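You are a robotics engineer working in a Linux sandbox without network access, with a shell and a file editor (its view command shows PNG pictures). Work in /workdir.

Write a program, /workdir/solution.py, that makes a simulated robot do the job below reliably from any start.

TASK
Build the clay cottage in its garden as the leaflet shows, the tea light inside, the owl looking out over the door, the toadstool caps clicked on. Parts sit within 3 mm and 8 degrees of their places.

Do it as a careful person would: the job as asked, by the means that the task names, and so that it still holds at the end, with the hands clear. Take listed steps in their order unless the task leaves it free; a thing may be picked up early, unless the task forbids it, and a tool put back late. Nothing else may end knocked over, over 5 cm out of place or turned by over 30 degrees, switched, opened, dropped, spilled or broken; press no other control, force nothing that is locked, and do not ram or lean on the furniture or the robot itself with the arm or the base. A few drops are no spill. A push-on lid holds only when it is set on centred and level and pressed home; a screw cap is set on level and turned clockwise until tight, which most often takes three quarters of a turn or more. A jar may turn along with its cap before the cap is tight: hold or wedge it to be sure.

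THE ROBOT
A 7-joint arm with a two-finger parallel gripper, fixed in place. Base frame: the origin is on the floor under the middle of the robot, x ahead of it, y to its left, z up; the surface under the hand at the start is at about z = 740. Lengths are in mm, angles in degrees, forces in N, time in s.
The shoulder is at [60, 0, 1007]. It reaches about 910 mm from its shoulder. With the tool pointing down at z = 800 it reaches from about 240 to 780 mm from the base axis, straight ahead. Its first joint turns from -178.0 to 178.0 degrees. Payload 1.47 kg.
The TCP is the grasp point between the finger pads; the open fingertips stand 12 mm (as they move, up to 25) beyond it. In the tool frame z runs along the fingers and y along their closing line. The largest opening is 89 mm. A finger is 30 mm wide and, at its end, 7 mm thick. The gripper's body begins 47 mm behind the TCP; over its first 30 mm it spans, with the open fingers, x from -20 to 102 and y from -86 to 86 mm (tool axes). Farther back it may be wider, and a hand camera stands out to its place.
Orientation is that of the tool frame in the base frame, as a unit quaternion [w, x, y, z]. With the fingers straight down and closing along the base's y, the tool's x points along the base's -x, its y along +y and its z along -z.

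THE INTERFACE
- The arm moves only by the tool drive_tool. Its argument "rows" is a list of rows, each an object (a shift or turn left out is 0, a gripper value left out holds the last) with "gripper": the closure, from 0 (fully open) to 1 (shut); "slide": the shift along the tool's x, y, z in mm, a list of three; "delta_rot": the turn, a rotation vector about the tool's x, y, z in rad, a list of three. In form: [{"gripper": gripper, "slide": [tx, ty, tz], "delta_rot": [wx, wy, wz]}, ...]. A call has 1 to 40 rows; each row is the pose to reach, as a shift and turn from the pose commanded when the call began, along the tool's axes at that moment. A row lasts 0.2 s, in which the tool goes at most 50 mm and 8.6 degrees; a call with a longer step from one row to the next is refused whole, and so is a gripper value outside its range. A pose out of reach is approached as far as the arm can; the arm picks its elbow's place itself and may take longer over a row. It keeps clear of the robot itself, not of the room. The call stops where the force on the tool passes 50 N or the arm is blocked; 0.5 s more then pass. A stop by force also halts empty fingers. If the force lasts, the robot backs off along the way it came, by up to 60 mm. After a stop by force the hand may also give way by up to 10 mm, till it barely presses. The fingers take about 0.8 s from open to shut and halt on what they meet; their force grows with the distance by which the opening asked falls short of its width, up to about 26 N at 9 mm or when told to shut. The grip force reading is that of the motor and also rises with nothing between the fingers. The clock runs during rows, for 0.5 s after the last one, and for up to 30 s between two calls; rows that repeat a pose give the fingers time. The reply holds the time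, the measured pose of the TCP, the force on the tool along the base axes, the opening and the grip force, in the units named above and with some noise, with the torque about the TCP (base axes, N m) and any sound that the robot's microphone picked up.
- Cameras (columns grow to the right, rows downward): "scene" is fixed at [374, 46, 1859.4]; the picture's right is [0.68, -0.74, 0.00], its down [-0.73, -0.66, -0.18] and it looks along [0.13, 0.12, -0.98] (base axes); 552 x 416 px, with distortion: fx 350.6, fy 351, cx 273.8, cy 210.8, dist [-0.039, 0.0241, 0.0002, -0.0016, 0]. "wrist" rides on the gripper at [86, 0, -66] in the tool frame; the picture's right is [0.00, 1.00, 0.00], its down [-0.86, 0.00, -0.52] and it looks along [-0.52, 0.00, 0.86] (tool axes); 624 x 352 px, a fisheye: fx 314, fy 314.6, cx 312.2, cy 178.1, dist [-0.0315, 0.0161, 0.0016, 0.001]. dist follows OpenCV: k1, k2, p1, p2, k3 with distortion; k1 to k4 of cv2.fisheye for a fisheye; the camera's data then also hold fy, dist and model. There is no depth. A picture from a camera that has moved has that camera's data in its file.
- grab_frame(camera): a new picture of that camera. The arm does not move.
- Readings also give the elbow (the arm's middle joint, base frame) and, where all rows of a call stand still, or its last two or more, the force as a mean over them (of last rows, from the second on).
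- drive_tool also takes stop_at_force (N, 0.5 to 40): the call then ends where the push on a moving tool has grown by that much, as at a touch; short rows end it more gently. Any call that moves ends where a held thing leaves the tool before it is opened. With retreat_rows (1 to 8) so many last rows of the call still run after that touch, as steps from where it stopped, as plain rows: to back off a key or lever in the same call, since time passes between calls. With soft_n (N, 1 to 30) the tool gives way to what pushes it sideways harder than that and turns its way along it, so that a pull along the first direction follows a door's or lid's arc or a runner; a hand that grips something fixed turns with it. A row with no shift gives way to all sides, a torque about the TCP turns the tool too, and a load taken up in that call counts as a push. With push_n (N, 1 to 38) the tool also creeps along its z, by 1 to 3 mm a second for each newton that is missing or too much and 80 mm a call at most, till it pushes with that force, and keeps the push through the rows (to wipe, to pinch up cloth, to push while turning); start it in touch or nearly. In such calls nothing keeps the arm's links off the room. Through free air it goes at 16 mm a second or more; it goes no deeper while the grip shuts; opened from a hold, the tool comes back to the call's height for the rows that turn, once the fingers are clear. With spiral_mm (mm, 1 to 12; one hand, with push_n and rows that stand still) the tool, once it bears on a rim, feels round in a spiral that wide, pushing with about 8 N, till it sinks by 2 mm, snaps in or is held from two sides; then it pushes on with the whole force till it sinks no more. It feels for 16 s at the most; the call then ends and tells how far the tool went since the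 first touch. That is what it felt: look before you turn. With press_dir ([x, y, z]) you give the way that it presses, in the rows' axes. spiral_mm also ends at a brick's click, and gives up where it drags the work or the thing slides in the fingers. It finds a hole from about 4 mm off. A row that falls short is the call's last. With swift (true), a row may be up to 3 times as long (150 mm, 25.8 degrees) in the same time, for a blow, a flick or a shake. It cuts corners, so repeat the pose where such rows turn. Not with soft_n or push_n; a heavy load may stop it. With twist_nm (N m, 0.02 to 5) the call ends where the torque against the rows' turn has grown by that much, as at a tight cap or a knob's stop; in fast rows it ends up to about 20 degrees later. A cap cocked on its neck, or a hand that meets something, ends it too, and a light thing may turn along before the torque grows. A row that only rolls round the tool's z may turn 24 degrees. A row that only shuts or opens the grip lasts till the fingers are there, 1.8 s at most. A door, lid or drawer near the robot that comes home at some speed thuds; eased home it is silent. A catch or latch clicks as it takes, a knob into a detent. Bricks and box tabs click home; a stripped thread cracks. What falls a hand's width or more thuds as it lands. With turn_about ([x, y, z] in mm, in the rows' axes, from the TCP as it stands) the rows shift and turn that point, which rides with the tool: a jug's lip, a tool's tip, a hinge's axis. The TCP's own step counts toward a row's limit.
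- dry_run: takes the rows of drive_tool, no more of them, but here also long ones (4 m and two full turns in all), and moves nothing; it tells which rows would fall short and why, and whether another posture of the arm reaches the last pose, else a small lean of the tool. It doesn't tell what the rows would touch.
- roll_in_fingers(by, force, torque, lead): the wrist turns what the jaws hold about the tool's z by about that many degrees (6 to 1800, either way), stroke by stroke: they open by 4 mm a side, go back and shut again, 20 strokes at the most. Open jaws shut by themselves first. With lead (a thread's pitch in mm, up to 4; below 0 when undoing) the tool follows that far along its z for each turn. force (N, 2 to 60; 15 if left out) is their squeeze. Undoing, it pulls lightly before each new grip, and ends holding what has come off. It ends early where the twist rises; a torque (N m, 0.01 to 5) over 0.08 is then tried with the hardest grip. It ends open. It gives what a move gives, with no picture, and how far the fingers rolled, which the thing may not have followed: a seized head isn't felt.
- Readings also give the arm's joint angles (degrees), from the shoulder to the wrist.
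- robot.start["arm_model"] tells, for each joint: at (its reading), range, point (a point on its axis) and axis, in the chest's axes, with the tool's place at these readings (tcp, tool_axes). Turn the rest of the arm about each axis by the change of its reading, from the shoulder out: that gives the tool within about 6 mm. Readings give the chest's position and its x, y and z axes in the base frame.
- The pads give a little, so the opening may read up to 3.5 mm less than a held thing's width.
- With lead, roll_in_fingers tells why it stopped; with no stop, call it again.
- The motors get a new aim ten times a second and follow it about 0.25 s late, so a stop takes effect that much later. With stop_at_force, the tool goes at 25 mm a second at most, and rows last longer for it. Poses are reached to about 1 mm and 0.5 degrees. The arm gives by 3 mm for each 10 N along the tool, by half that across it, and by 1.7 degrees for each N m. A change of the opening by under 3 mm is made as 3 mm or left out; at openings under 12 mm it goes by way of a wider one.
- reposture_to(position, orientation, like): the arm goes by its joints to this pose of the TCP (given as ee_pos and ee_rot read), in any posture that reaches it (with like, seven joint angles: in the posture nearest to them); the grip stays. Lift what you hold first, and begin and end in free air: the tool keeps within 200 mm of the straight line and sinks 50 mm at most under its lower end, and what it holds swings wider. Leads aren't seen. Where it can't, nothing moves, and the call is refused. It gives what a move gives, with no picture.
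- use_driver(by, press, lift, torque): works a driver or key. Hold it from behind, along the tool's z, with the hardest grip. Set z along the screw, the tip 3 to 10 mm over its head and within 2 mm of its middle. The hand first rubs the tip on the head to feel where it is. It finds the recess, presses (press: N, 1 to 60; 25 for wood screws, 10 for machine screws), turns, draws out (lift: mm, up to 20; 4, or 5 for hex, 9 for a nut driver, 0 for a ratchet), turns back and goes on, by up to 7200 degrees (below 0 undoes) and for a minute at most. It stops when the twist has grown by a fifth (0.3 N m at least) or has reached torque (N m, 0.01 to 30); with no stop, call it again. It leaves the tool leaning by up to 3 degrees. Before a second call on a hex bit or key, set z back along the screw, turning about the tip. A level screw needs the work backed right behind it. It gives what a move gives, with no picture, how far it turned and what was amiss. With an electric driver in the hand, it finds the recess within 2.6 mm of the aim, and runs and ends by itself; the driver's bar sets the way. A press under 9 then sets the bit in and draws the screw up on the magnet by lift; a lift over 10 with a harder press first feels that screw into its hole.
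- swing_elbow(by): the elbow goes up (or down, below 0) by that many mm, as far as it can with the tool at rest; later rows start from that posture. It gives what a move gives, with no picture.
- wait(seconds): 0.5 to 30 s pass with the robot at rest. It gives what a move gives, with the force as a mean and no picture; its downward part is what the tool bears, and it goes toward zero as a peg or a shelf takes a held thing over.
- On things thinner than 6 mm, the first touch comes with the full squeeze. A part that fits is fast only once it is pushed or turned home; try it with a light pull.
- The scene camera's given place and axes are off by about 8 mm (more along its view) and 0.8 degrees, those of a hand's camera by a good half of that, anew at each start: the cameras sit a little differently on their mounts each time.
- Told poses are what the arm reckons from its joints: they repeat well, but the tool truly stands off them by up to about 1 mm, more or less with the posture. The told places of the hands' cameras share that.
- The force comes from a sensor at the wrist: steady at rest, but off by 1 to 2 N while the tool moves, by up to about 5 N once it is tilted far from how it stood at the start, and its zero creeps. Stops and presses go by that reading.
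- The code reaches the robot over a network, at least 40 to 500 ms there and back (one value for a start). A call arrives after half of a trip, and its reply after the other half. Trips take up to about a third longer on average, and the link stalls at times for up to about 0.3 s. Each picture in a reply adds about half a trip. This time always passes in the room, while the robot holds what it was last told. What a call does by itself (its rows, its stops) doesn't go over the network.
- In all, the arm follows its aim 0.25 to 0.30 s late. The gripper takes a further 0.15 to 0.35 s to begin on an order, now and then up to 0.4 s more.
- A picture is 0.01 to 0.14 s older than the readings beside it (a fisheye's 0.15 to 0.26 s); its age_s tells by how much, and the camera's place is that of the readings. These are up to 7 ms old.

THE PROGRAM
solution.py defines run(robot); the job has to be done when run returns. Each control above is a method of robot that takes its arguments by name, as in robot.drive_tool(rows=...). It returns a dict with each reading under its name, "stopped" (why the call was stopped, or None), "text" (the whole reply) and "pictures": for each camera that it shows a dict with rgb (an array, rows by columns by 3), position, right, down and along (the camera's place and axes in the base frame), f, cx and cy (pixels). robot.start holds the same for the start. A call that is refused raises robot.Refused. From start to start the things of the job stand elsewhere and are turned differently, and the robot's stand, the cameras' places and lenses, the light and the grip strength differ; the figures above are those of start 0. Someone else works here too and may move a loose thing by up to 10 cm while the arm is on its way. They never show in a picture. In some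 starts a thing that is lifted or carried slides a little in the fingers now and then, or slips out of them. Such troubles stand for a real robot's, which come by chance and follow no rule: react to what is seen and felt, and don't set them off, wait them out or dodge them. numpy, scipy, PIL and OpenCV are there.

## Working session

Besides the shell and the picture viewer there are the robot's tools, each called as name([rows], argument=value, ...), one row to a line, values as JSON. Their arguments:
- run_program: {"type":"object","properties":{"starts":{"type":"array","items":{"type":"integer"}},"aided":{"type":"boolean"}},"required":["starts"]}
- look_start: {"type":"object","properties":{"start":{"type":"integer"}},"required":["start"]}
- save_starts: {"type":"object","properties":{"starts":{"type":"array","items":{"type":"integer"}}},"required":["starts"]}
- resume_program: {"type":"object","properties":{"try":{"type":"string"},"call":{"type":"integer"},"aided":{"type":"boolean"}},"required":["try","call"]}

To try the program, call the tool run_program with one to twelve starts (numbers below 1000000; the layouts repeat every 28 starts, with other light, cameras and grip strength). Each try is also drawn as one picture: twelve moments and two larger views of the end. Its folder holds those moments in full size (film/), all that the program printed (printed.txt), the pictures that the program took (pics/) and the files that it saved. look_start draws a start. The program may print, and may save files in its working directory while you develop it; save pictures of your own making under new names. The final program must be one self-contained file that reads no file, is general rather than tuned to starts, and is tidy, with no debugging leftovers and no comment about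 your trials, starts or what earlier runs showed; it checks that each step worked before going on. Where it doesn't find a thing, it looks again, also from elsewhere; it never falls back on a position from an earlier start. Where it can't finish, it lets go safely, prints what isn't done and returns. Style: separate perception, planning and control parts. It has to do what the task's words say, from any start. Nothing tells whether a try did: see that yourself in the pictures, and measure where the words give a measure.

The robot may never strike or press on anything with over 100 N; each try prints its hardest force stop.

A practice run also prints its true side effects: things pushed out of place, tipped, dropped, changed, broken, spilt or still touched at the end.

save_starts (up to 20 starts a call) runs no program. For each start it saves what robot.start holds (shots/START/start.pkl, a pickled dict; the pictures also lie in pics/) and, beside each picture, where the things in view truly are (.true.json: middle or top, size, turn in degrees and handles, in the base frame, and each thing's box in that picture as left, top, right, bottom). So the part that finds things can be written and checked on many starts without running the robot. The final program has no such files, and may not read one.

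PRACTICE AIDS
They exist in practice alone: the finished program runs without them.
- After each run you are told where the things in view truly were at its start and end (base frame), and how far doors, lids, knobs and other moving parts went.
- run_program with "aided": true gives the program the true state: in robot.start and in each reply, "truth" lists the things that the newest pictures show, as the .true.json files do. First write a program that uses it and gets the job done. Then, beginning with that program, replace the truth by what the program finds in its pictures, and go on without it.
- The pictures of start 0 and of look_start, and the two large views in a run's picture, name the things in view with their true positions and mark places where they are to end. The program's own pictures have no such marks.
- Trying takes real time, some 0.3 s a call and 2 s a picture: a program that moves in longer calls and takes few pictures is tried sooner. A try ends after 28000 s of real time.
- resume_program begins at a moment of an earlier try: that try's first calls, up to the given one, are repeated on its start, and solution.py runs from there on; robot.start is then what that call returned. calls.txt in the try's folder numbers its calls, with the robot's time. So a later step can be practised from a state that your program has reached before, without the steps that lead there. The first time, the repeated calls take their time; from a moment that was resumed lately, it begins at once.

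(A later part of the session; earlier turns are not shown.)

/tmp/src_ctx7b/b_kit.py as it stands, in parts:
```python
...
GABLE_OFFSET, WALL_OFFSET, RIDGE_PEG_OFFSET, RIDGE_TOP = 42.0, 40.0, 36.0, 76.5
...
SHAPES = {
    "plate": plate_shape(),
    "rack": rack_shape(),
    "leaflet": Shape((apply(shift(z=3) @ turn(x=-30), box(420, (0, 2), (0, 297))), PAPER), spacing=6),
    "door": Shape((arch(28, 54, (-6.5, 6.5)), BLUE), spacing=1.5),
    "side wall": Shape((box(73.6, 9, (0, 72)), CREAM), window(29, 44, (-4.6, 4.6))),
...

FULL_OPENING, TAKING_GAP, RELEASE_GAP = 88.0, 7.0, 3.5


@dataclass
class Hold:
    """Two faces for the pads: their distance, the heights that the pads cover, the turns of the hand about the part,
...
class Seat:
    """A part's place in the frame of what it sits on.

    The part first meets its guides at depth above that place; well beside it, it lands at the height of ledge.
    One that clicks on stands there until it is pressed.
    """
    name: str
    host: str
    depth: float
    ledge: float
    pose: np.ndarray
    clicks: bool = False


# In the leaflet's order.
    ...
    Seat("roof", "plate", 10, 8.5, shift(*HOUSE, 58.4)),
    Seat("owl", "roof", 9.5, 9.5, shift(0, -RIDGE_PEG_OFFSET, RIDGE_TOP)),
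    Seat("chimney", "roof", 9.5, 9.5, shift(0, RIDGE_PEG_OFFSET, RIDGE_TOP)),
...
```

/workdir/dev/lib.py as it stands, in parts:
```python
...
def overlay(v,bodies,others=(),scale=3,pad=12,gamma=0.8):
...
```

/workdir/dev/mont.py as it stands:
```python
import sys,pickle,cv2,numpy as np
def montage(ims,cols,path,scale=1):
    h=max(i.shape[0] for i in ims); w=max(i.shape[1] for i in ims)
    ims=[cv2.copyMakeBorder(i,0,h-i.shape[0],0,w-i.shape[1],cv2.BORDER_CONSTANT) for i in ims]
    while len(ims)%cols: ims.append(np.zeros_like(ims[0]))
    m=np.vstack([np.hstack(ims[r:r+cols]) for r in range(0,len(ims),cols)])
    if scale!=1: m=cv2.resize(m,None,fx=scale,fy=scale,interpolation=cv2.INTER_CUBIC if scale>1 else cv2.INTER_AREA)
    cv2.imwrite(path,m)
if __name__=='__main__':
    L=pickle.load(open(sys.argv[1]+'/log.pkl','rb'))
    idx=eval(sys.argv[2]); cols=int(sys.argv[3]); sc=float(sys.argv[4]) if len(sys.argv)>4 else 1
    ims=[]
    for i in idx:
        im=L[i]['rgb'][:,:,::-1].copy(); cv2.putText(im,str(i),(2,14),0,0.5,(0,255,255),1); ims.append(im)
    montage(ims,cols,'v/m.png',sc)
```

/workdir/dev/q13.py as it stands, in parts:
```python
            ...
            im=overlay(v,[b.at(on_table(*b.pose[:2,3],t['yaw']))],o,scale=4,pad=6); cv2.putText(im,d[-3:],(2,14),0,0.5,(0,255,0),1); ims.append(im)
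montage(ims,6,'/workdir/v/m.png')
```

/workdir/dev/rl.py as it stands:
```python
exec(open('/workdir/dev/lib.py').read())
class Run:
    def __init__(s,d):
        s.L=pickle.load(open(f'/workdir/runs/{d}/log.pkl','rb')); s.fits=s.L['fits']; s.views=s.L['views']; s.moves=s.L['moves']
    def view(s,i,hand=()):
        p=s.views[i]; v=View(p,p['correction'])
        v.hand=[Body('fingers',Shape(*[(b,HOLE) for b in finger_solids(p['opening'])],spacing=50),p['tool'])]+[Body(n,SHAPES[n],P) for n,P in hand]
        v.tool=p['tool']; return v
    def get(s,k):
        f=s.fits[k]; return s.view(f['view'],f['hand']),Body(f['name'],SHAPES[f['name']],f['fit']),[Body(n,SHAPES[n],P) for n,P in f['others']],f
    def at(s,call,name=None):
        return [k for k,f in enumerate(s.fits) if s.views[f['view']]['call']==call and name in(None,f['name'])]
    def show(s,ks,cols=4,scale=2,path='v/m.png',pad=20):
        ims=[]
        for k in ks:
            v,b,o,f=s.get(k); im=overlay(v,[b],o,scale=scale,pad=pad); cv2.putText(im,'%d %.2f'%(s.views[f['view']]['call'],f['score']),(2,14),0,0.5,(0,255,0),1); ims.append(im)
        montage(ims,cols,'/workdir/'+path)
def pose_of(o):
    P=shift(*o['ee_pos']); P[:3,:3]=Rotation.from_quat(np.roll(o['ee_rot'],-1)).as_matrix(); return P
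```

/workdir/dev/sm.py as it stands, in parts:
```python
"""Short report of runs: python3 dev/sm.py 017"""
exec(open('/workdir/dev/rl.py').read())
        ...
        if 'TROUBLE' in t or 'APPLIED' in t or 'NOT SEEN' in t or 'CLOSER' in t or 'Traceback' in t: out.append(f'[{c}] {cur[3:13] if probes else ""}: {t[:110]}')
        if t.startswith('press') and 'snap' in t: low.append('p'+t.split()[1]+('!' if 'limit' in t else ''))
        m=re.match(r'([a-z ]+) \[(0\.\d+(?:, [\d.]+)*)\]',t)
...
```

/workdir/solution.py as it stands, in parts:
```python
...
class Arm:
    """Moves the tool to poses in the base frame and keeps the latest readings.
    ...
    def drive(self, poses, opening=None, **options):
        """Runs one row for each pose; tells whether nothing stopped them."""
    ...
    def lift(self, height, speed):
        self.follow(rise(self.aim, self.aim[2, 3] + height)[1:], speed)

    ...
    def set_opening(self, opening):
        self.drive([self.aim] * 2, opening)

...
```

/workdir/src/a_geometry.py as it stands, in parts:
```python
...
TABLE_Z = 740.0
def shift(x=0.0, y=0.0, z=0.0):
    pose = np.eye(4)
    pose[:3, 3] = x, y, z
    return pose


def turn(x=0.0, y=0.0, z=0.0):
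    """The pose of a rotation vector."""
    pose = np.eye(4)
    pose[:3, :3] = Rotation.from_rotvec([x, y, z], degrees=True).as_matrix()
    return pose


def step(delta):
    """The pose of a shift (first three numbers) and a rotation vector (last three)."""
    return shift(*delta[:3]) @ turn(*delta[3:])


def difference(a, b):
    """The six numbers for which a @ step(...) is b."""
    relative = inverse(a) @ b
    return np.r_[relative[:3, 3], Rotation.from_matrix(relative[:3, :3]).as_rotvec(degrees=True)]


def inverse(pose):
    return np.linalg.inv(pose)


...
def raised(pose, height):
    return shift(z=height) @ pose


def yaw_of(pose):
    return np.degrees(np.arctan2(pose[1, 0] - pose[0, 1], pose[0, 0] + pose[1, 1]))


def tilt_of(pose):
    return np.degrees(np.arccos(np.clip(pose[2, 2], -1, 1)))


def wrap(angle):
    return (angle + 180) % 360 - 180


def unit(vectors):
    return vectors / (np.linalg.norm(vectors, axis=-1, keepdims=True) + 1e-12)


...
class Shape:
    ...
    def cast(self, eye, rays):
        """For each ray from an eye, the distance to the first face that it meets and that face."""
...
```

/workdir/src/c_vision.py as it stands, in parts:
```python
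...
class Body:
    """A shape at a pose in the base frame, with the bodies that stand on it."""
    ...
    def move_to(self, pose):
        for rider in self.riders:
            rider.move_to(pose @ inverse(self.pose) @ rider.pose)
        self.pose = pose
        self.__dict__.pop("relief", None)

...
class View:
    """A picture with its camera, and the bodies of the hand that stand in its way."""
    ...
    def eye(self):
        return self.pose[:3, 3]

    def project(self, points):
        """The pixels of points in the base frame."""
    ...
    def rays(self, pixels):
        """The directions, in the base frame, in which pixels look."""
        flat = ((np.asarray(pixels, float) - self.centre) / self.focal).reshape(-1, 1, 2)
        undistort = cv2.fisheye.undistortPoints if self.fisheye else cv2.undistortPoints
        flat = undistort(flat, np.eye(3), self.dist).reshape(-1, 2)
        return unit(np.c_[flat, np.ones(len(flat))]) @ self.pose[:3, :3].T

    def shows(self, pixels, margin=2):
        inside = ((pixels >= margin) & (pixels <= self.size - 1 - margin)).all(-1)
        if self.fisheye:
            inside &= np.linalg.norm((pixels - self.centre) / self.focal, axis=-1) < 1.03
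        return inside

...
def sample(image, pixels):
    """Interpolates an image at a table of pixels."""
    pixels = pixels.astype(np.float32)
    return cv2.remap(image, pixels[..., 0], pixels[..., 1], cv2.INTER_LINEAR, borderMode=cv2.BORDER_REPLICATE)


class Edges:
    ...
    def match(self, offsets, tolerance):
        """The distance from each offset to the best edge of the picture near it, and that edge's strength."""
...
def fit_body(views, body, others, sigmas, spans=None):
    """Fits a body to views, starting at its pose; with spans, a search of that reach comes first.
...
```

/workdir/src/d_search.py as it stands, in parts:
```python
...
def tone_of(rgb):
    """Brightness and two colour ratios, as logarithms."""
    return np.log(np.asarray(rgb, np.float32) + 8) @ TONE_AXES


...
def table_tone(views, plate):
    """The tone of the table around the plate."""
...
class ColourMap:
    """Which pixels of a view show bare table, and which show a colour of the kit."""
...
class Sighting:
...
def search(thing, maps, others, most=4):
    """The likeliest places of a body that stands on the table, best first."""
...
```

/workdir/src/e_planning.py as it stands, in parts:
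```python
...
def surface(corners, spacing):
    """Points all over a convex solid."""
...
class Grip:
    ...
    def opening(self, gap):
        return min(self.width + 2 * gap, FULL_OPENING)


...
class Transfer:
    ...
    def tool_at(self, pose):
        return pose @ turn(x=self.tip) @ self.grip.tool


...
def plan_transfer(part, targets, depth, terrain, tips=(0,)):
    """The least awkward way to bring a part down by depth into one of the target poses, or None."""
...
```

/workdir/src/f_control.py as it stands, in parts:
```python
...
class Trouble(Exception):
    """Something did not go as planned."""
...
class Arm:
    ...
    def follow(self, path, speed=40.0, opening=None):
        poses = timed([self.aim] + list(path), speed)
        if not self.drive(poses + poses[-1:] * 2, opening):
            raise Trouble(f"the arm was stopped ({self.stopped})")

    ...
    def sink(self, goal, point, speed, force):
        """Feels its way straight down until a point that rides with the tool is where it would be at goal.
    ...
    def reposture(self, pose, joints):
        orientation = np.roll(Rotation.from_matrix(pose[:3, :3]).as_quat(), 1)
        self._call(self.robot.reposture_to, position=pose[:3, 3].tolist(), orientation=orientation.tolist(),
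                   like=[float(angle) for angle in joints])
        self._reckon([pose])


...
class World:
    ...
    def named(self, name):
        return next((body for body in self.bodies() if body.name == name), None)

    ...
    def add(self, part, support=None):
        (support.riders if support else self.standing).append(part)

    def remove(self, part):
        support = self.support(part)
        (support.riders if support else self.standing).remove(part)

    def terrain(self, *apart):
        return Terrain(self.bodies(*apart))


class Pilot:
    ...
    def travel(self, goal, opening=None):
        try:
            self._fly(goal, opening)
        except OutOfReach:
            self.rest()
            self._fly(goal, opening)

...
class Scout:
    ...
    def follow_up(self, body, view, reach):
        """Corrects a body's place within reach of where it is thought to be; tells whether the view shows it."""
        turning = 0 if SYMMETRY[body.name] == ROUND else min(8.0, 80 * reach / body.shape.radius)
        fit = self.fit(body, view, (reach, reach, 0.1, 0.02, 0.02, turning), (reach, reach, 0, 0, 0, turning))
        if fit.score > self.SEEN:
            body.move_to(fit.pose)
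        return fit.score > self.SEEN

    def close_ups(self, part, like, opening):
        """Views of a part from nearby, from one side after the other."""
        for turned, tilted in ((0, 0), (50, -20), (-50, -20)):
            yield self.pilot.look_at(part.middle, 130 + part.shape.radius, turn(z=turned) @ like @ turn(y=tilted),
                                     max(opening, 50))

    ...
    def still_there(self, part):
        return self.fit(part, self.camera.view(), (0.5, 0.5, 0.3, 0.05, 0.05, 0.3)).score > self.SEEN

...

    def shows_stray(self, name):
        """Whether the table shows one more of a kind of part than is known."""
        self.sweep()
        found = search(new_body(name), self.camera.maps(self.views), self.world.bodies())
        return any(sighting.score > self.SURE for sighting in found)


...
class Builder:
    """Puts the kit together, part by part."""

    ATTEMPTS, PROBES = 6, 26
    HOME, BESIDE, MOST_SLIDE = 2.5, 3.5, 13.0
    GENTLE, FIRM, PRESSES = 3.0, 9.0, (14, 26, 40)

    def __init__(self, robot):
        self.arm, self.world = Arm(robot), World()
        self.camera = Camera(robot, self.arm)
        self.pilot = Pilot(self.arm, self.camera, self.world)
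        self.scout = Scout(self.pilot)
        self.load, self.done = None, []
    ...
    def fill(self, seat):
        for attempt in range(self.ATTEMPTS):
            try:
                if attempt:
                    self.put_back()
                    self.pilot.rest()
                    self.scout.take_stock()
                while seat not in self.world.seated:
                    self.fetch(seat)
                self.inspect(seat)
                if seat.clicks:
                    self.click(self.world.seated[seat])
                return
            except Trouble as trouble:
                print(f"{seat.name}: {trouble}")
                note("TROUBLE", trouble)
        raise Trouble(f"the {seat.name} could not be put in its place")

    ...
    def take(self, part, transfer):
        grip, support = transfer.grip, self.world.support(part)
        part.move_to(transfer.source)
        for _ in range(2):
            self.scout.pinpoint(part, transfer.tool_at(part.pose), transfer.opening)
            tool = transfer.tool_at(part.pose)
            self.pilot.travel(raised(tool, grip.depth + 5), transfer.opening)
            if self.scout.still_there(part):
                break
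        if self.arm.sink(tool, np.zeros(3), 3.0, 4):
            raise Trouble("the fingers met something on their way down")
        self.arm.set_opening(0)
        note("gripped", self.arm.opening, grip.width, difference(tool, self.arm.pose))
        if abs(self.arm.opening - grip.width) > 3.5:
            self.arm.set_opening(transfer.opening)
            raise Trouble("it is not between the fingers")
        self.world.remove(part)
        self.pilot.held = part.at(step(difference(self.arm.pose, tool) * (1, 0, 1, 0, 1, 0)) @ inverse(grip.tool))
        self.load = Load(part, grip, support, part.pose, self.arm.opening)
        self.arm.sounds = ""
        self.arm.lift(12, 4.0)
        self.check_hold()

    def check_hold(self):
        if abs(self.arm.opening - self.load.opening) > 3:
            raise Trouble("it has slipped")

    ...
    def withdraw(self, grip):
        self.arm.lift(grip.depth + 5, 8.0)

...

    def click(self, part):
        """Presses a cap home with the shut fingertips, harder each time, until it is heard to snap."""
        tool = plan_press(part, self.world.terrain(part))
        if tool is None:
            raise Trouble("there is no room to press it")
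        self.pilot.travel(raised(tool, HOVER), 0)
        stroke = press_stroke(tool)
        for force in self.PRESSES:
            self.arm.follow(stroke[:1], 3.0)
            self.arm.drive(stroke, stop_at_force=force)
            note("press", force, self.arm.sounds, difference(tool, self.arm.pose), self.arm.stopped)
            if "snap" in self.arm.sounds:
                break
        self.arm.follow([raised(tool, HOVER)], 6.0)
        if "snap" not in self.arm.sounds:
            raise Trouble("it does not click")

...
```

```bash
cd /workdir && ls runs/029_start159/pics | grep png | sed 's/_wrist.png//' | awk '$1>278 && $1<320' | tr '\n' ' '; python3 - <<'E'
exec(open('/workdir/dev/lib.py').read())
import json
ims=[]
for f in sorted(glob.glob('/workdir/runs/029_start159/pics/*_wrist.png')):
    n=int(f.split('/')[-1][:3])
    if n<283 or n>400: continue
    j=json.load(open(f.replace('.png','.json'))); j['rgb']=cv2.imread(f)[...,::-1]
    v=View(j); p=v.project(np.array([235,478,750.]))
    d=np.linalg.norm(v.eye-(235,478,750))
    if v.shows(p,45): ims.append((n,d,p,j['rgb']))
print([(n,int(d)) for n,d,_,_ in ims])
out=[]
for n,d,p,im in ims[:10]:
    r=int(70*314/d); x,y=p.astype(int); c=cv2.copyMakeBorder(im,200,200,200,200,0)[y+200-r:y+200+r,x+200-r:x+200+r]
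    c=cv2.resize(np.ascontiguousarray(c[...,::-1]),(240,240),interpolation=cv2.INTER_CUBIC); cv2.putText(c,str(n),(2,14),0,0.5,(0,255,0),1); out.append(c)
while len(out)%5: out.append(out[0]*0)
cv2.imwrite('/workdir/v/m.png',np.vstack([np.hstack(out[i:i+5]) for i in range(0,len(out),5)]))
E
```

```text
282 290 293 296 307 309 311 313 315 317 319 [(290, 496), (293, 159), (296, 135), (307, 498), (309, 553), (324, 585), (326, 485), (338, 576), (341, 496), (343, 576), (353, 683), (355, 499), (357, 544), (361, 265), (363, 267), (368, 533), (370, 505), (372, 628), (385, 526), (387, 512), (400, 499)]
```

View /workdir/v/m.png

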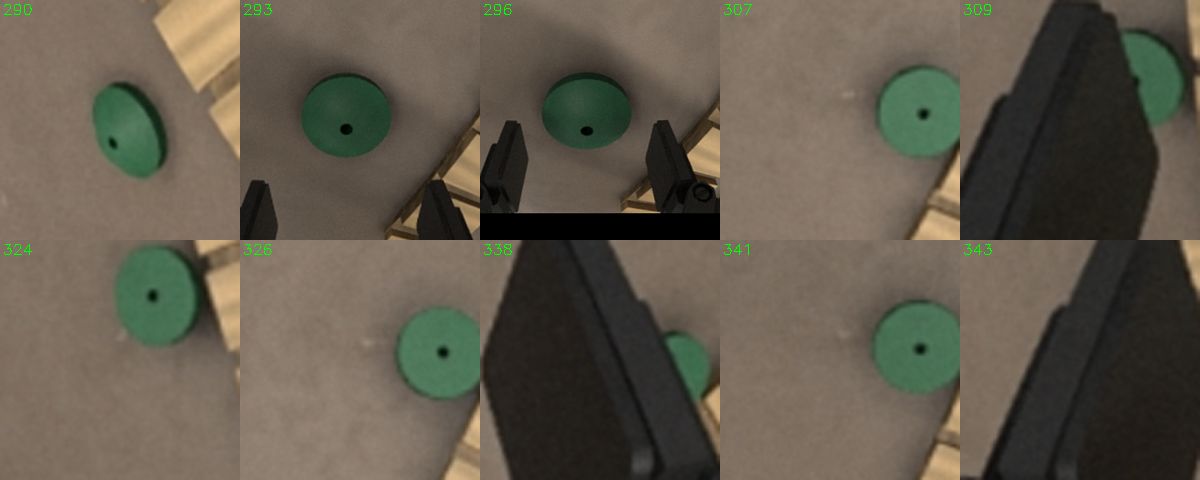

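```bash
cd /workdir && cat > dev/adhoc.py <<'E'
"""python3 dev/adhoc.py body.py : solution.py = sources + a test run()"""
import glob,sys
src=''.join(open(f).read() for f in sorted(glob.glob('/workdir/src/*.py')))
open('/workdir/solution.py','w').write(src+'''
np.set_printoptions(precision=1, suppress=True, linewidth=200)
def note(*a,reply=None):
    if reply is not None: print(reply["time_s"],reply["ee_pos"],reply["force"],reply["opening"],reply["grasp_force"],reply.get("heard"),(reply["stopped"] or "")[:50])
'''+open(sys.argv[1]).read())
E
cat > /tmp/t.py <<'E'
def run(robot):
    arm=Arm(robot); print(arm.pose)
    arm.set_opening(50)
    arm.lift(12,4.0)
    try: arm.lift(140,40.0)
    except Trouble: pass
    arm.drive([arm.aim]*4)
    robot.grab_frame(camera="wrist")
E
python3 dev/adhoc.py /tmp/t.py
```

```text
(no output)
```

resume_program(try="029_start159", call=256)

```text
start 159: the program ran to its end; ended at 715 s after 5 calls; force stops 0; side effects: none; picture: runs/030_start159/film.png
truly, at the start (base frame, mm): garden plate middle [450.0, 243.0, 780.0], turned 156.0 degrees; electric tea light middle [865.0, 114.0, 758.0], turned 43.0 degrees; cottage door middle [266.0, 357.0, 773.0], turned -42.0 degrees; doorway gable middle [372.0, 475.0, 802.0], turned -42.0 degrees; cottage side wall middle [301.0, 396.0, 782.0], turned -42.0 degrees; window gable middle [406.0, 514.0, 802.0], turned -42.0 degrees; cottage side wall middle [335.0, 434.0, 782.0], turned -42.0 degrees; cottage roof middle [734.0, 127.0, 783.0], turned -43.0 degrees; chimney middle [577.0, 75.0, 759.0], turned 71.0 degrees; chimney pot middle [786.0, 39.0, 748.0], turned 180.0 degrees; little owl middle [692.0, 41.0, 759.0], turned -125.0 degrees; large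 fir tier middle [226.0, 481.0, 750.0], turned -147.0 degrees; medium fir tier middle [529.0, 431.0, 750.0], turned 119.0 degrees; small fir tier middle [407.0, 594.0, 757.0], turned 126.0 degrees; picket fence middle [622.0, 25.0, 759.0], turned 8.0 degrees; picket fence middle [661.0, -120.0, 759.0], turned -79.0 degrees
truly, at the end (base frame, mm): garden plate middle [450.0, 243.0, 780.0], turned 156.0 degrees; cottage door middle [496.0, 243.0, 771.0], turned 156.0 degrees; doorway gable middle [495.0, 241.0, 800.0], turned 156.0 degrees; window gable middle [462.0, 168.0, 800.0], turned -24.0 degrees; cottage side wall middle [442.0, 221.0, 780.0], turned -114.0 degrees; cottage roof middle [478.0, 204.0, 841.0], turned -24.0 degrees; chimney middle [464.0, 172.0, 894.0], turned 156.0 degrees; chimney pot middle [465.0, 172.0, 913.0], turned -167.0 degrees; little owl middle [494.0, 237.0, 894.0], turned 156.0 degrees; large fir tier middle [225.0, 484.0, 750.0], turned -156.0 degrees; medium fir tier middle [529.0, 431.0, 750.0], turned 119.0 degrees; small fir tier middle [407.0, 594.0, 757.0], turned 126.0 degrees; picket fence middle [622.0, 25.0, 759.0], turned 8.0 degrees; picket fence middle [661.0, -120.0, 759.0], turned -79.0 degrees; toadstool cap middle [615.0, 444.0, 749.0], turned 65.0 degrees; toadstool cap middle [701.0, 286.0, 749.0], turned -54.0 degrees
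705.3 [226.1, 480.6, 763.5] [-0.1, 0.1, 0.2] 67.7 0.1 None 
[[  0.3   1.    0.  226.1]
 [  1.   -0.3  -0.  480.6]
 [ -0.    0.   -1.  763.5]
 [  0.    0.    0.    1. ]]
707.1 [226.1, 480.6, 763.6] [0.3, 0.2, 0.2] 52.9 18.3 None 
709.7 [225.9, 480.8, 774.8] [0.5, 0.6, -0.5] 52.9 19.0 None 
712.0 [226.2, 480.8, 897.5] [0.1, 0.1, 0.5] 49.6 0.0 None stopped in row 6: the held thing left the tool; th
713.9 [226.2, 480.6, 897.1] [0.2, 0.2, 0.2] 49.6 0.1 None
```

```bash
cd /workdir && cat > dev/q17.py <<'E'
exec(open('/workdir/dev/rl.py').read())
for d in sorted(sum([glob.glob(f'/workdir/runs/{a}*') for a in sys.argv[1:]],[])):
    n=d.split('/')[-1]; R=Run(n); out=[]
    for k,f in enumerate(R.fits):
        if f['name']=='owl' and f['sigmas'][0]==0.3:
            v,b,o,_=R.get(k); b=b.at(f['pose'])
            T=[t for t in R.views[f['view']]['truth'] or [] if 'owl' in t['name']]
            g=fit_body([v],b,o,(0.6,0.6,0.1,0.02,0.02,10),(0,0,0,0,0,12))
            out.append('true %s est %.1f sc %.2f/%.2f'%('%.1f'%wrap(T[0]['yaw']-yaw_of(b.pose)) if T else '?',wrap(yaw_of(g.pose)-yaw_of(b.pose)),g.score,f['score']))
    print(n[-3:],' | '.join(out))
E
python3 dev/q17.py 019 026 027
```

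```text
129 true -0.1 est -0.7 sc 0.50/0.49
130 true -0.5 est -0.7 sc 0.45/0.42
131 true 0.0 est 0.1 sc 0.51/0.51
132 true 0.7 est -0.3 sc 0.53/0.44
133 true 0.6 est 0.2 sc 0.50/0.51
135 true -0.4 est 0.3 sc 0.49/0.44
136 true 1.3 est 1.3 sc 0.40/0.39
137 true -0.5 est -4.0 sc 0.44/0.46
138 true -0.5 est -0.9 sc 0.58/0.56
139 true 0.5 est -0.3 sc 0.48/0.41
140 true 0.6 est 1.0 sc 0.55/0.52
141 true 0.1 est -1.3 sc 0.47/0.45
142 true 0.2 est 0.3 sc 0.50/0.51
143 true 0.6 est 0.4 sc 0.54/0.45
144 true 3.0 est 2.3 sc 0.43/0.42
145 true 1.7 est 1.5 sc 0.54/0.47
146 true -0.7 est -0.2 sc 0.44/0.38
147 true -0.0 est -0.4 sc 0.52/0.53
148 true -5.9 est -6.4 sc 0.57/0.39
149 true 1.4 est -0.3 sc 0.53/0.52
137 true -0.4 est 0.4 sc 0.50/0.56
141 true -0.2 est -0.0 sc 0.50/0.50
148 true -0.2 est 0.0 sc 0.51/0.49
150 true -0.5 est 0.6 sc 0.49/0.42
151 true -0.9 est -1.1 sc 0.49/0.51
152 true -0.4 est -0.5 sc 0.47/0.44
153 true 0.1 est -0.2 sc 0.46/0.43
154 true -0.6 est -0.4 sc 0.54/0.54
```

```bash
cd /workdir && python3 - <<'E'
def sub(path, old, new, n=1):
    s=open(path).read(); assert s.count(old)==n,(path,old,s.count(old)); open(path,'w').write(s.replace(old,new))
K,P,C='src/b_kit.py','src/e_planning.py','src/f_control.py'
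sub(K,'''FULL_OPENING, TAKING_GAP, RELEASE_GAP = 88.0, 7.0, 3.5
''','''FULL_OPENING, TAKING_GAP, RELEASE_GAP = 88.0, 7.0, 3.5

# Fingers that shut all the way would shoot a slipping cone or dome out like a pip, so they close only a little past it.
TAPERED, SQUEEZE = ("large tier", "medium tier", "small tier", "cap"), 4.5
''')
sub(K,'''    One that clicks on stands there until it is pressed.
''','''    One that clicks on stands there until it is pressed; one that swivels isn't kept from turning there.
''')
sub(K,'''    clicks: bool = False
''','''    clicks: bool = False
    swivels: bool = False
''')
sub(K,'''shift(0, -RIDGE_PEG_OFFSET, RIDGE_TOP)),''','''shift(0, -RIDGE_PEG_OFFSET, RIDGE_TOP), swivels=True),''')
sub(C,'''    def shows_stray(self, name):''','''    def find_heading(self, part):
        """Corrects the heading of a seated part, by the middle one of what a few close views tell."""
        angles = []
        for view in self.close_ups(part, self.arm.aim, self.arm.opening):
            self.follow_up(self.world.named("plate"), view, 4)
            fit = self.fit(part, view, (0.6, 0.6, 0.1, 0.02, 0.02, 10), (0, 0, 0, 0, 0, 12))
            if fit.score > self.SEEN:
                angles.append(wrap(yaw_of(fit.pose) - yaw_of(part.pose)))
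        note("HEADING", np.array(angles))
        part.move_to(part.pose @ turn(z=np.median(angles or [0])))

    def shows_stray(self, name):''')
sub(C,'''                if seat.clicks:
''','''                if seat.swivels:
                    self.straighten(seat)
                if seat.clicks:
''')
sub(C,'''            tool = transfer.tool_at(part.pose)
            self.pilot.travel(raised(tool, grip.depth + 5), transfer.opening)
            if self.scout.still_there(part):
                break
        if self.arm.sink(tool, np.zeros(3), 3.0, 4):
            raise Trouble("the fingers met something on their way down")
        self.arm.set_opening(0)
        note("gripped", self.arm.opening, grip.width, difference(tool, self.arm.pose))
        if abs(self.arm.opening - grip.width) > 3.5:
            self.arm.set_opening(transfer.opening)
            raise Trouble("it is not between the fingers")
        self.world.remove(part)
        self.pilot.held = part.at(step(difference(self.arm.pose, tool) * (1, 0, 1, 0, 1, 0)) @ inverse(grip.tool))
''','''            self.approach(part, transfer)
            if self.scout.still_there(part):
                break
        self.grasp(part, transfer)
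        self.world.remove(part)
        astray = difference(self.arm.pose, transfer.tool_at(part.pose)) * (1, 0, 1, 0, 1, 0)
        self.pilot.held = part.at(step(astray) @ inverse(grip.tool))
''')
sub(C,'''    def check_hold(self):''','''    def approach(self, part, transfer):
        self.pilot.travel(raised(transfer.tool_at(part.pose), transfer.grip.depth + 5), transfer.opening)

    def grasp(self, part, transfer):
        if self.arm.sink(transfer.tool_at(part.pose), np.zeros(3), 3.0, 4):
            raise Trouble("the fingers met something on their way down")
        self.arm.set_opening(transfer.grip.width - SQUEEZE if part.name in TAPERED else 0)
        note("gripped", self.arm.opening, transfer.grip.width, difference(transfer.tool_at(part.pose), self.arm.pose))
        if abs(self.arm.opening - transfer.grip.width) > 3.5:
            self.arm.set_opening(transfer.opening)
            raise Trouble("it is not between the fingers")

    def check_hold(self):''')
sub(C,'''    def click(self, part):''','''    def straighten(self, seat):
        """Turns a part on its peg until it is seen to face its way."""
        part, host = self.world.seated[seat], self.world.named(seat.host)
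        for _ in range(self.TURNS):
            self.scout.find_heading(part)
            error = wrap(yaw_of(part.pose) - yaw_of(host.pose @ seat.pose))
            transfer = plan_transfer(part, [part.pose @ turn(z=-error)], 0, self.world.terrain(part))
            note("STRAIGHTEN", round(error, 1), transfer and transfer.grip.width)
            if abs(error) < self.ASKEW or transfer is None:
                return
            self.approach(part, transfer)
            self.grasp(part, transfer)
            self.arm.follow([transfer.tool_at(transfer.target)], 3.0)
            self.arm.set_opening(transfer.grip.opening(RELEASE_GAP))
            part.move_to(transfer.target)
            self.withdraw(transfer.grip)

    def click(self, part):''')
sub(C,'''    ATTEMPTS, PROBES = 6, 26
    HOME, BESIDE, MOST_SLIDE = 2.5, 3.5, 13.0''','''    ATTEMPTS, PROBES, TURNS = 6, 26, 3
    HOME, BESIDE, MOST_SLIDE, ASKEW = 2.5, 3.5, 13.0, 3.5''')
sub('dev/sm.py',"        if t.startswith('press')","        if t.startswith('HEADING') or t.startswith('STRAIGHTEN'): low.append(re.sub(' +',' ',t[0]+t[t.index(' '):]))\n        if t.startswith('press')")
E
dev/mk.sh
```

```text
(no output)
```

run_program(starts=[163,159,156], aided=true)

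```text
start 163: the program ran to its end; ended at 525 s after 246 calls; force stops 0; side effects: none; picture: runs/031_start163/film.png
truly, at the start (base frame, mm): garden plate middle [435.0, 104.0, 780.0], turned 177.0 degrees; electric tea light middle [637.0, 26.0, 758.0], turned -120.0 degrees; cottage door middle [373.0, 315.0, 773.0], turned -100.0 degrees; doorway gable middle [529.0, 289.0, 802.0], turned -100.0 degrees; cottage side wall middle [424.0, 306.0, 782.0], turned -100.0 degrees; window gable middle [581.0, 280.0, 802.0], turned -100.0 degrees; cottage side wall middle [476.0, 298.0, 782.0], turned -100.0 degrees; cottage roof middle [644.0, -292.0, 783.0], turned -133.0 degrees; chimney middle [396.0, -51.0, 759.0], turned 6.0 degrees; chimney pot middle [510.0, -145.0, 748.0], turned -108.0 degrees; little owl middle [339.0, -49.0, 759.0], turned -125.0 degrees; large fir tier middle [405.0, 471.0, 750.0], turned 15.0 degrees; medium fir tier middle [654.0, 412.0, 750.0], turned 167.0 degrees; small fir tier middle [495.0, 494.0, 757.0], turned 122.0 degrees; picket fence middle [374.0, -260.0, 759.0], turned -78.0 degrees; picket fence middle [471.0, -290.0, 759.0], turned 15.0 degrees
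truly, at the end (base frame, mm): garden plate middle [435.0, 104.0, 780.0], turned 177.0 degrees; electric tea light middle [476.0, 78.0, 762.0], turned -65.0 degrees; cottage door middle [478.0, 120.0, 771.0], turned 178.0 degrees; doorway gable middle [536.0, 287.0, 802.0], turned -100.0 degrees; cottage side wall middle [425.0, 306.0, 782.0], turned -100.0 degrees; window gable middle [581.0, 280.0, 802.0], turned -100.0 degrees; cottage side wall middle [476.0, 298.0, 782.0], turned -100.0 degrees; cottage roof middle [644.0, -292.0, 783.0], turned -133.0 degrees; chimney middle [396.0, -51.0, 759.0], turned 6.0 degrees; chimney pot middle [510.0, -145.0, 748.0], turned -108.0 degrees; little owl middle [339.0, -49.0, 759.0], turned -125.0 degrees; large fir tier middle [405.0, 471.0, 750.0], turned 15.0 degrees; medium fir tier middle [654.0, 412.0, 750.0], turned 167.0 degrees; small fir tier middle [495.0, 494.0, 757.0], turned 122.0 degrees; picket fence middle [374.0, -260.0, 759.0], turned -78.0 degrees; picket fence middle [471.0, -290.0, 759.0], turned 15.0 degrees
doorway gable: the arm was stopped (stopped in row 6: the held thing left the tool; the commanded pose is now the measured one)
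doorway gable: the doorway gable is not where it was
doorway gable: the doorway gable is not where it was
doorway gable: the doorway gable is not where it was
doorway gable: the doorway gable is not where it was
doorway gable: the doorway gable is not where it was
Stopped: the doorway gable could not be put in its place. Not done: doorway gable, window gable, side wall, side wall, roof, owl, chimney, chimney pot, large tier, medium tier, small tier, cap, cap, fence, fence.

start 159: the program ran to its end; ended at 1225 s after 454 calls; force stops 0; side effects: none; picture: runs/031_start159/film.png
truly, at the start (base frame, mm): garden plate middle [450.0, 243.0, 780.0], turned 156.0 degrees; electric tea light middle [865.0, 114.0, 758.0], turned 43.0 degrees; cottage door middle [266.0, 357.0, 773.0], turned -42.0 degrees; doorway gable middle [372.0, 475.0, 802.0], turned -42.0 degrees; cottage side wall middle [301.0, 396.0, 782.0], turned -42.0 degrees; window gable middle [406.0, 514.0, 802.0], turned -42.0 degrees; cottage side wall middle [335.0, 434.0, 782.0], turned -42.0 degrees; cottage roof middle [734.0, 127.0, 783.0], turned -43.0 degrees; chimney middle [577.0, 75.0, 759.0], turned 71.0 degrees; chimney pot middle [786.0, 39.0, 748.0], turned 180.0 degrees; little owl middle [692.0, 41.0, 759.0], turned -125.0 degrees; large fir tier middle [226.0, 481.0, 750.0], turned -147.0 degrees; medium fir tier middle [529.0, 431.0, 750.0], turned 119.0 degrees; small fir tier middle [407.0, 594.0, 757.0], turned 126.0 degrees; picket fence middle [622.0, 25.0, 759.0], turned 8.0 degrees; picket fence middle [661.0, -120.0, 759.0], turned -79.0 degrees
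truly, at the end (base frame, mm): garden plate middle [450.0, 243.0, 780.0], turned 156.0 degrees; window gable middle [462.0, 168.0, 800.0], turned -24.0 degrees; cottage roof middle [479.0, 204.0, 841.0], turned -24.0 degrees; chimney middle [464.0, 172.0, 894.0], turned 156.0 degrees; chimney pot middle [465.0, 172.0, 913.0], turned -163.0 degrees; little owl middle [494.0, 237.0, 894.0], turned 156.0 degrees; large fir tier middle [368.0, 235.0, 780.0], turned -97.0 degrees; medium fir tier middle [367.0, 235.0, 800.0], turned 108.0 degrees; small fir tier middle [367.0, 235.0, 827.0], turned 107.0 degrees; picket fence middle [455.0, 322.0, 763.0], turned 156.0 degrees; picket fence middle [532.0, 287.0, 763.0], turned -24.0 degrees; toadstool cap middle [368.0, 295.0, 781.0], turned -147.0 degrees; toadstool cap middle [411.0, 285.0, 781.0], turned -22.0 degrees; slab holder middle [335.0, 434.0, 747.0], turned -41.0 degrees
roof: the roof is not where it was
The cottage and its garden are built.

start 156: the program ran to its end; ended at 722 s after 307 calls; force stops 0; side effects: none; picture: runs/031_start156/film.png
truly, at the start (base frame, mm): garden plate middle [412.0, 231.0, 780.0], turned -37.0 degrees; electric tea light middle [681.0, -53.0, 758.0], turned -61.0 degrees; cottage door middle [191.0, 346.0, 773.0], turned -34.0 degrees; doorway gable middle [279.0, 478.0, 802.0], turned -34.0 degrees; cottage side wall middle [220.0, 389.0, 782.0], turned -34.0 degrees; window gable middle [308.0, 521.0, 802.0], turned -34.0 degrees; cottage side wall middle [249.0, 432.0, 782.0], turned -34.0 degrees; cottage roof middle [683.0, 119.0, 783.0], turned -156.0 degrees; chimney middle [475.0, 24.0, 759.0], turned 143.0 degrees; chimney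 pot middle [337.0, 91.0, 748.0], turned 151.0 degrees; little owl middle [593.0, -34.0, 759.0], turned -11.0 degrees; large fir tier middle [348.0, 608.0, 750.0], turned 129.0 degrees; medium fir tier middle [419.0, 508.0, 750.0], turned -179.0 degrees; small fir tier middle [232.0, 621.0, 757.0], turned 2.0 degrees; picket fence middle [800.0, 35.0, 759.0], turned -119.0 degrees; picket fence middle [628.0, -153.0, 759.0], turned 160.0 degrees
truly, at the end (base frame, mm): garden plate middle [412.0, 231.0, 780.0], turned -37.0 degrees; electric tea light middle [393.0, 275.0, 762.0], turned -22.0 degrees; cottage door middle [368.0, 242.0, 771.0], turned 144.0 degrees; doorway gable middle [369.0, 244.0, 800.0], turned -37.0 degrees; cottage side wall middle [220.0, 389.0, 782.0], turned -34.0 degrees; window gable middle [344.0, 568.0, 761.0], turned -30.0 degrees; cottage side wall middle [249.0, 432.0, 782.0], turned -34.0 degrees; cottage roof middle [683.0, 119.0, 783.0], turned -156.0 degrees; chimney middle [475.0, 24.0, 759.0], turned 143.0 degrees; chimney pot middle [337.0, 91.0, 748.0], turned 151.0 degrees; little owl middle [593.0, -34.0, 759.0], turned -11.0 degrees; large fir tier middle [348.0, 608.0, 750.0], turned 129.0 degrees; medium fir tier middle [419.0, 508.0, 750.0], turned -179.0 degrees; small fir tier middle [232.0, 621.0, 757.0], turned 2.0 degrees; picket fence middle [800.0, 35.0, 759.0], turned -119.0 degrees; picket fence middle [628.0, -153.0, 759.0], turned 160.0 degrees
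window gable: the arm was stopped (stopped in row 5: the held thing left the tool; the commanded pose is now the measured one)
window gable: the window gable is not where it was
window gable: the window gable is not where it was
window gable: the window gable is not where it was
window gable: the window gable is not where it was
window gable: the window gable is not where it was
Stopped: the window gable could not be put in its place. Not done: window gable, side wall, side wall, roof, owl, chimney, chimney pot, large tier, medium tier, small tier, cap, cap, fence, fence.
```

```bash
cd /workdir && cp -r src /tmp/src_ctx7c && python3 - <<'E'
exec(open('/workdir/dev/rl.py').read())
ims=[]
for r,nm in (('031_start163','doorway gable'),('031_start156','window gable')):
    R=Run(r); c0=[c for c,_,k,o in R.moves if 'left the tool' in (o['stopped'] or '')][0]
    for c,_,k,o in R.moves:
        if c0-2<=c<=c0+1: print(r,c,len(k.get('rows',[])),o['ee_pos'],o['force'],o['opening'],o.get('heard'),(o['stopped'] or '')[:18])
    vs=[(i,v) for i,v in enumerate(R.views) if v['call']>c0]
    T=[t for i,v in vs for t in v['truth'] or [] if t['name']==nm][-1]; print(T)
    near=[(i,v) for i,v in vs if np.linalg.norm(np.array(v['position'])-T['centre'])<300][:3]
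    for i,v in near:
        im=v['rgb'][...,::-1][:,100:524].copy(); cv2.putText(im,str(v['call']),(2,14),0,0.5,(0,255,0),1); ims.append(im)
cv2.imwrite('v/m.png',np.vstack([np.hstack(ims[:3]),np.hstack(ims[3:6])]))
E
```

```text
031_start163 86 2 [526.8, 289.3, 857.8] [0.1, -0.1, 0.1] 8.8 None 
031_start163 87 9 [526.6, 289.2, 869.4] [0.0, -0.3, -1.1] 8.8 None 
031_start163 88 8 [526.5, 288.4, 978.4] [-0.3, -0.4, -0.5] 0.0 None stopped in row 6: 
031_start163 89 2 [526.6, 288.6, 978.8] [0.1, -0.4, 0.4] 0.0 None 
{'name': 'doorway gable', 'centre': [536.0, 287.0, 802.0], 'size': [100.0, 14.0, 112.0], 'yaw': -100.0, 'tilt': 8, 'foot_top_z': [745.0, 858.0]}
031_start156 112 2 [308.1, 519.1, 858.2] [0.1, 0.4, 0.4] 8.8 None 
031_start156 113 8 [308.0, 518.8, 869.9] [0.4, 0.5, -1.1] 9.1 None 
031_start156 114 8 [308.0, 519.4, 970.1] [0.0, 0.5, -0.2] 0.0 None stopped in row 5: 
031_start156 115 2 [308.0, 519.4, 970.4] [0.3, 0.1, 0.2] 0.0 None 
{'name': 'window gable', 'centre': [344.0, 568.0, 761.0], 'size': [100.0, 14.0, 112.0], 'yaw': -30.0, 'tilt': 88, 'foot_top_z': [748.0, 773.0]}
```

View /workdir/v/m.png

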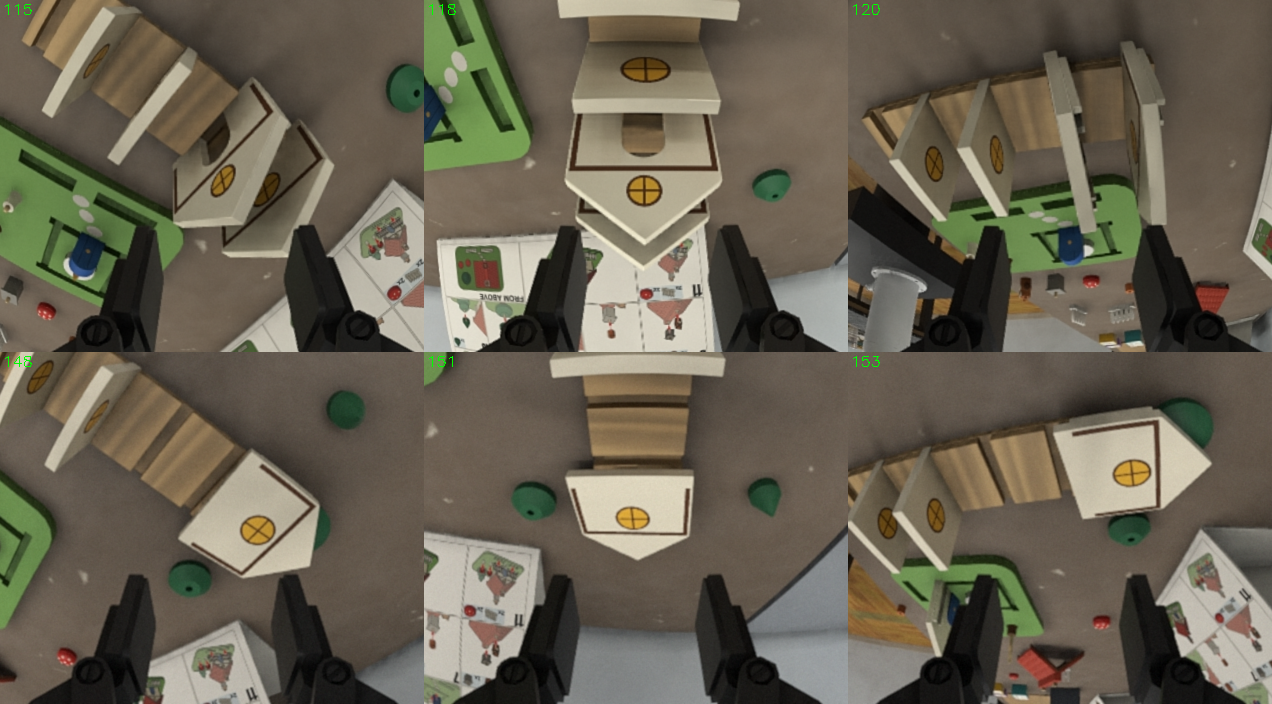

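```bash
cd /workdir && cat > dev/q18.py <<'E'
import glob,re,collections,os
sl=collections.defaultdict(list); dr=collections.Counter(); n=0
for d in sorted(glob.glob('/workdir/runs/0*')):
    k=int(os.path.basename(d)[:3])
    if k not in (16,17,18,19,26,27,29,31) and k<32: continue
    n+=1
    if os.path.exists(d+'/printed.txt'):
        seen=set()
        for l in open(d+'/printed.txt'):
            if 'left the tool' in l or 'slipped' in l: seen.add(l.split(':')[0])
        dr.update(seen)
    if not os.path.exists(d+'/notes.txt'): continue
    cur=None
    for l in open(d+'/notes.txt'):
        m=re.match(r'\[\d+\] == ([a-z ]+)',l)
        if m: cur=m.group(1).strip()
        m=re.search(r'gauge ([\d.-]+) APPLIED',l)
        if m: sl[cur].append(float(m.group(1)))
print(n,'runs; drops',dict(dr))
for k,v in sl.items(): print(k,v)
E
python3 dev/q18.py; python3 dev/sm.py 031_start159
```

```text
59 runs; drops {'medium tier': 1, 'side wall': 2, 'small tier': 1, 'large tier': 4, 'window gable': 1, 'doorway gable': 1}
side wall [6.9, -2.9, 16.1, 11.4, 5.7, 8.7, 6.1, 5.2]
tea light [3.9, 4.3, 5.2]
doorway gable [4.4, 3.3]
cap [2.8, 3.9]
window gable [3.1, 7.5]
roof [5.1, 4.9, 6.3]
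door [4.5, 3.7, 3.9, 2.7]
fence [4.4]
medium tier [3.5]
031_start159 probes 2,1,1,1,1,1,0,1,1,1,1,1,1,1,1,1,1,1 H [-0.49 -1.15 -0.42] S -0.5 24 p26 p14  cpu 68 s
     [55] tea light : gauge 5.2 APPLIED
     [181] roof 0.2 w: TROUBLE the roof is not where it was
     TRUTH ['cap unseen', 'cap unseen']
```

```bash
cd /workdir && cat >> src/d_search.py <<'E'


class Silhouette:
    """How well poses of a body cover the patches of its colour that the other bodies don't explain."""

    STRIDE, EVEN = 3, 0.35

    def __init__(self, thing, maps, others):
        corners, colour = thing.shape.solids[0]
        hull = ConvexHull(corners)
        self.points = surface(corners, thing.shape.radius / 6)
        self.normals = hull.equations[(self.points @ hull.equations[:, :3].T + hull.equations[:, 3]).argmax(1), :3]
        self.evidence = []
        for colour_map in maps:
            view = colour_map.view
            share = cv2.blur(colour_map.share(colour), (self.STRIDE, self.STRIDE))[::self.STRIDE, ::self.STRIDE]
            pixels = np.mgrid[:share.shape[0], :share.shape[1]][::-1].reshape(2, -1).T * self.STRIDE
            owner = view.cast(view.rays(pixels), others)[2]
            alike = [np.abs(tone_of(body.shape.solids[0][1]) - tone_of(colour)).max() < 0.15 for body in others]
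            telling = view.shows(pixels) & ~np.array(alike + [True] * len(view.hand) + [False])[owner]
            self.evidence.append((view, (share - self.EVEN) * telling.reshape(share.shape).astype(np.float32)))

    def scores(self, poses):
        points = self.points @ poses[:, :3, :3].transpose(0, 2, 1) + poses[:, None, :3, 3]
        normals = self.normals @ poses[:, :3, :3].transpose(0, 2, 1)
        total = np.zeros(len(poses))
        for view, evidence in self.evidence:
            facing = np.maximum((unit(view.eye - points) * normals).sum(-1), 0)
            total += (facing * sample(evidence, view.project(points) / self.STRIDE)).mean(1)
        return total - np.maximum(TABLE_Z - points[..., 2].min(1), 0) / 100


def climb(silhouette, body, spread, random, count=300):
    """Draws a swarm of poses about a body, and draws it anew about its best members until it has gathered."""
    about = shift(*body.shape.middle)
    mean, cover = np.zeros(6), np.diag(np.square(spread))
    for _ in range(16):
        deltas = random.multivariate_normal(mean, cover, count)
        steps = np.tile(np.eye(4), (count, 1, 1))
        steps[:, :3, 3], steps[:, :3, :3] = deltas[:, :3], Rotation.from_rotvec(deltas[:, 3:], degrees=True).as_matrix()
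        poses = body.pose @ about @ steps @ inverse(about)
        scores = silhouette.scores(poses)
        best = deltas[np.argsort(-scores)[:count // 8]]
        mean, cover = best.mean(0), 0.3 * cover + 0.7 * np.cov(best.T)
    return Sighting(body.at(poses[scores.argmax()]), scores.max())


def search_toppled(thing, maps, others):
    """The likeliest pose of a slab that has tipped over either way from about where it stood."""
    silhouette, random = Silhouette(thing, maps, others), np.random.default_rng(0)
    guesses = [climb(silhouette, thing.at(thing.pose @ shift(z=8) @ turn(x=angle)), (20, 15, 20, 15, 15, 10), random)
               for angle in range(-90, 91, 30)]
    fits = [fit_freely(guess.body.at(guess.body.pose @ turn(z=angle)), [m.view for m in maps], others)
            for guess in sorted(guesses, key=lambda guess: -guess.score)[:3] for angle in (0, 180)]
    return max(fits, key=lambda fit: fit.score)


def fit_freely(body, views, others):
    fit = fit_body(views, body, others, (10, 10, 10, 8, 8, 8), (4, 4, 4, 0, 0, 0))
    return fit_body(views, body.at(fit.pose), others, (5, 5, 5, 4, 4, 4))
E
cat > dev/t_fall.py <<'E'
exec(open('/workdir/dev/rl.py').read())
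import time
def case(r,nm,calls):
    R=Run(r); f=[f for f in R.fits if f['name']==nm][-1]
    body=Body(nm,SHAPES[nm],f['pose']); others=[Body(n,SHAPES[n],P) for n,P in f['others']]
    idx=[i for i,v in enumerate(R.views) if v['call'] in calls]; views=[R.view(i) for i in idx]
    plate=[o for o in others if o.name=='plate'][0]; tab=table_tone([R.view(i) for i in range(10)],plate)
    maps=[ColourMap(v,tab) for v in views]; t=time.time()
    fit=search_toppled(body,maps,others); b=body.at(fit.pose)
    T=[t for i in idx for t in R.views[i]['truth'] or [] if t['name']==nm][-1]
    print(r,round(time.time()-t,1),'s',fit.score,b.middle,tilt_of(b.pose),difference(body.pose,b.pose),T['centre'],T['tilt'])
    S=Silhouette(body,maps,others)
    ims=[cv2.resize(overlay(v,[b],others,scale=1,pad=30),(210,160)) for v in views]
    return ims+[cv2.resize(np.dstack([np.clip(128+e*190,0,255).astype(np.uint8)]*3),(210,160)) for v,e in S.evidence]
ims=case('031_start163','doorway gable',(115,118,120))+case('031_start156','window gable',(148,151,153))
montage(ims,6,'/workdir/v/m.png')
E
python3 dev/t_fall.py
```

```text
031_start163 2.9 s 0.7043010752688172 [536.22 287.44 801.87] 6.874189551159745 [ 0.05  1.33  0.34 -6.84  0.01  0.49] [536.0, 287.0, 802.0] 8Traceback (most recent call last):
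  File "/workdir/dev/t_fall.py", line 15, in <module>
    ims=case('031_start163','doorway gable',(115,118,120))+case('031_start156','window gable',(148,151,153))
        ~~~~^^^^^^^^^^^^^^^^^^^^^^^^^^^^^^^^^^^^^^^^^^^^^^
  File "/workdir/dev/t_fall.py", line 13, in case
    ims=[cv2.resize(overlay(v,[b],others,scale=1,pad=30),(210,160)) for v in views]
                    ~~~~~~~^^^^^^^^^^^^^^^^^^^^^^^^^^^^^
  File "<string>", line 12, in overlay
TypeError: Edges.__init__() got multiple values for argument 'most'
```

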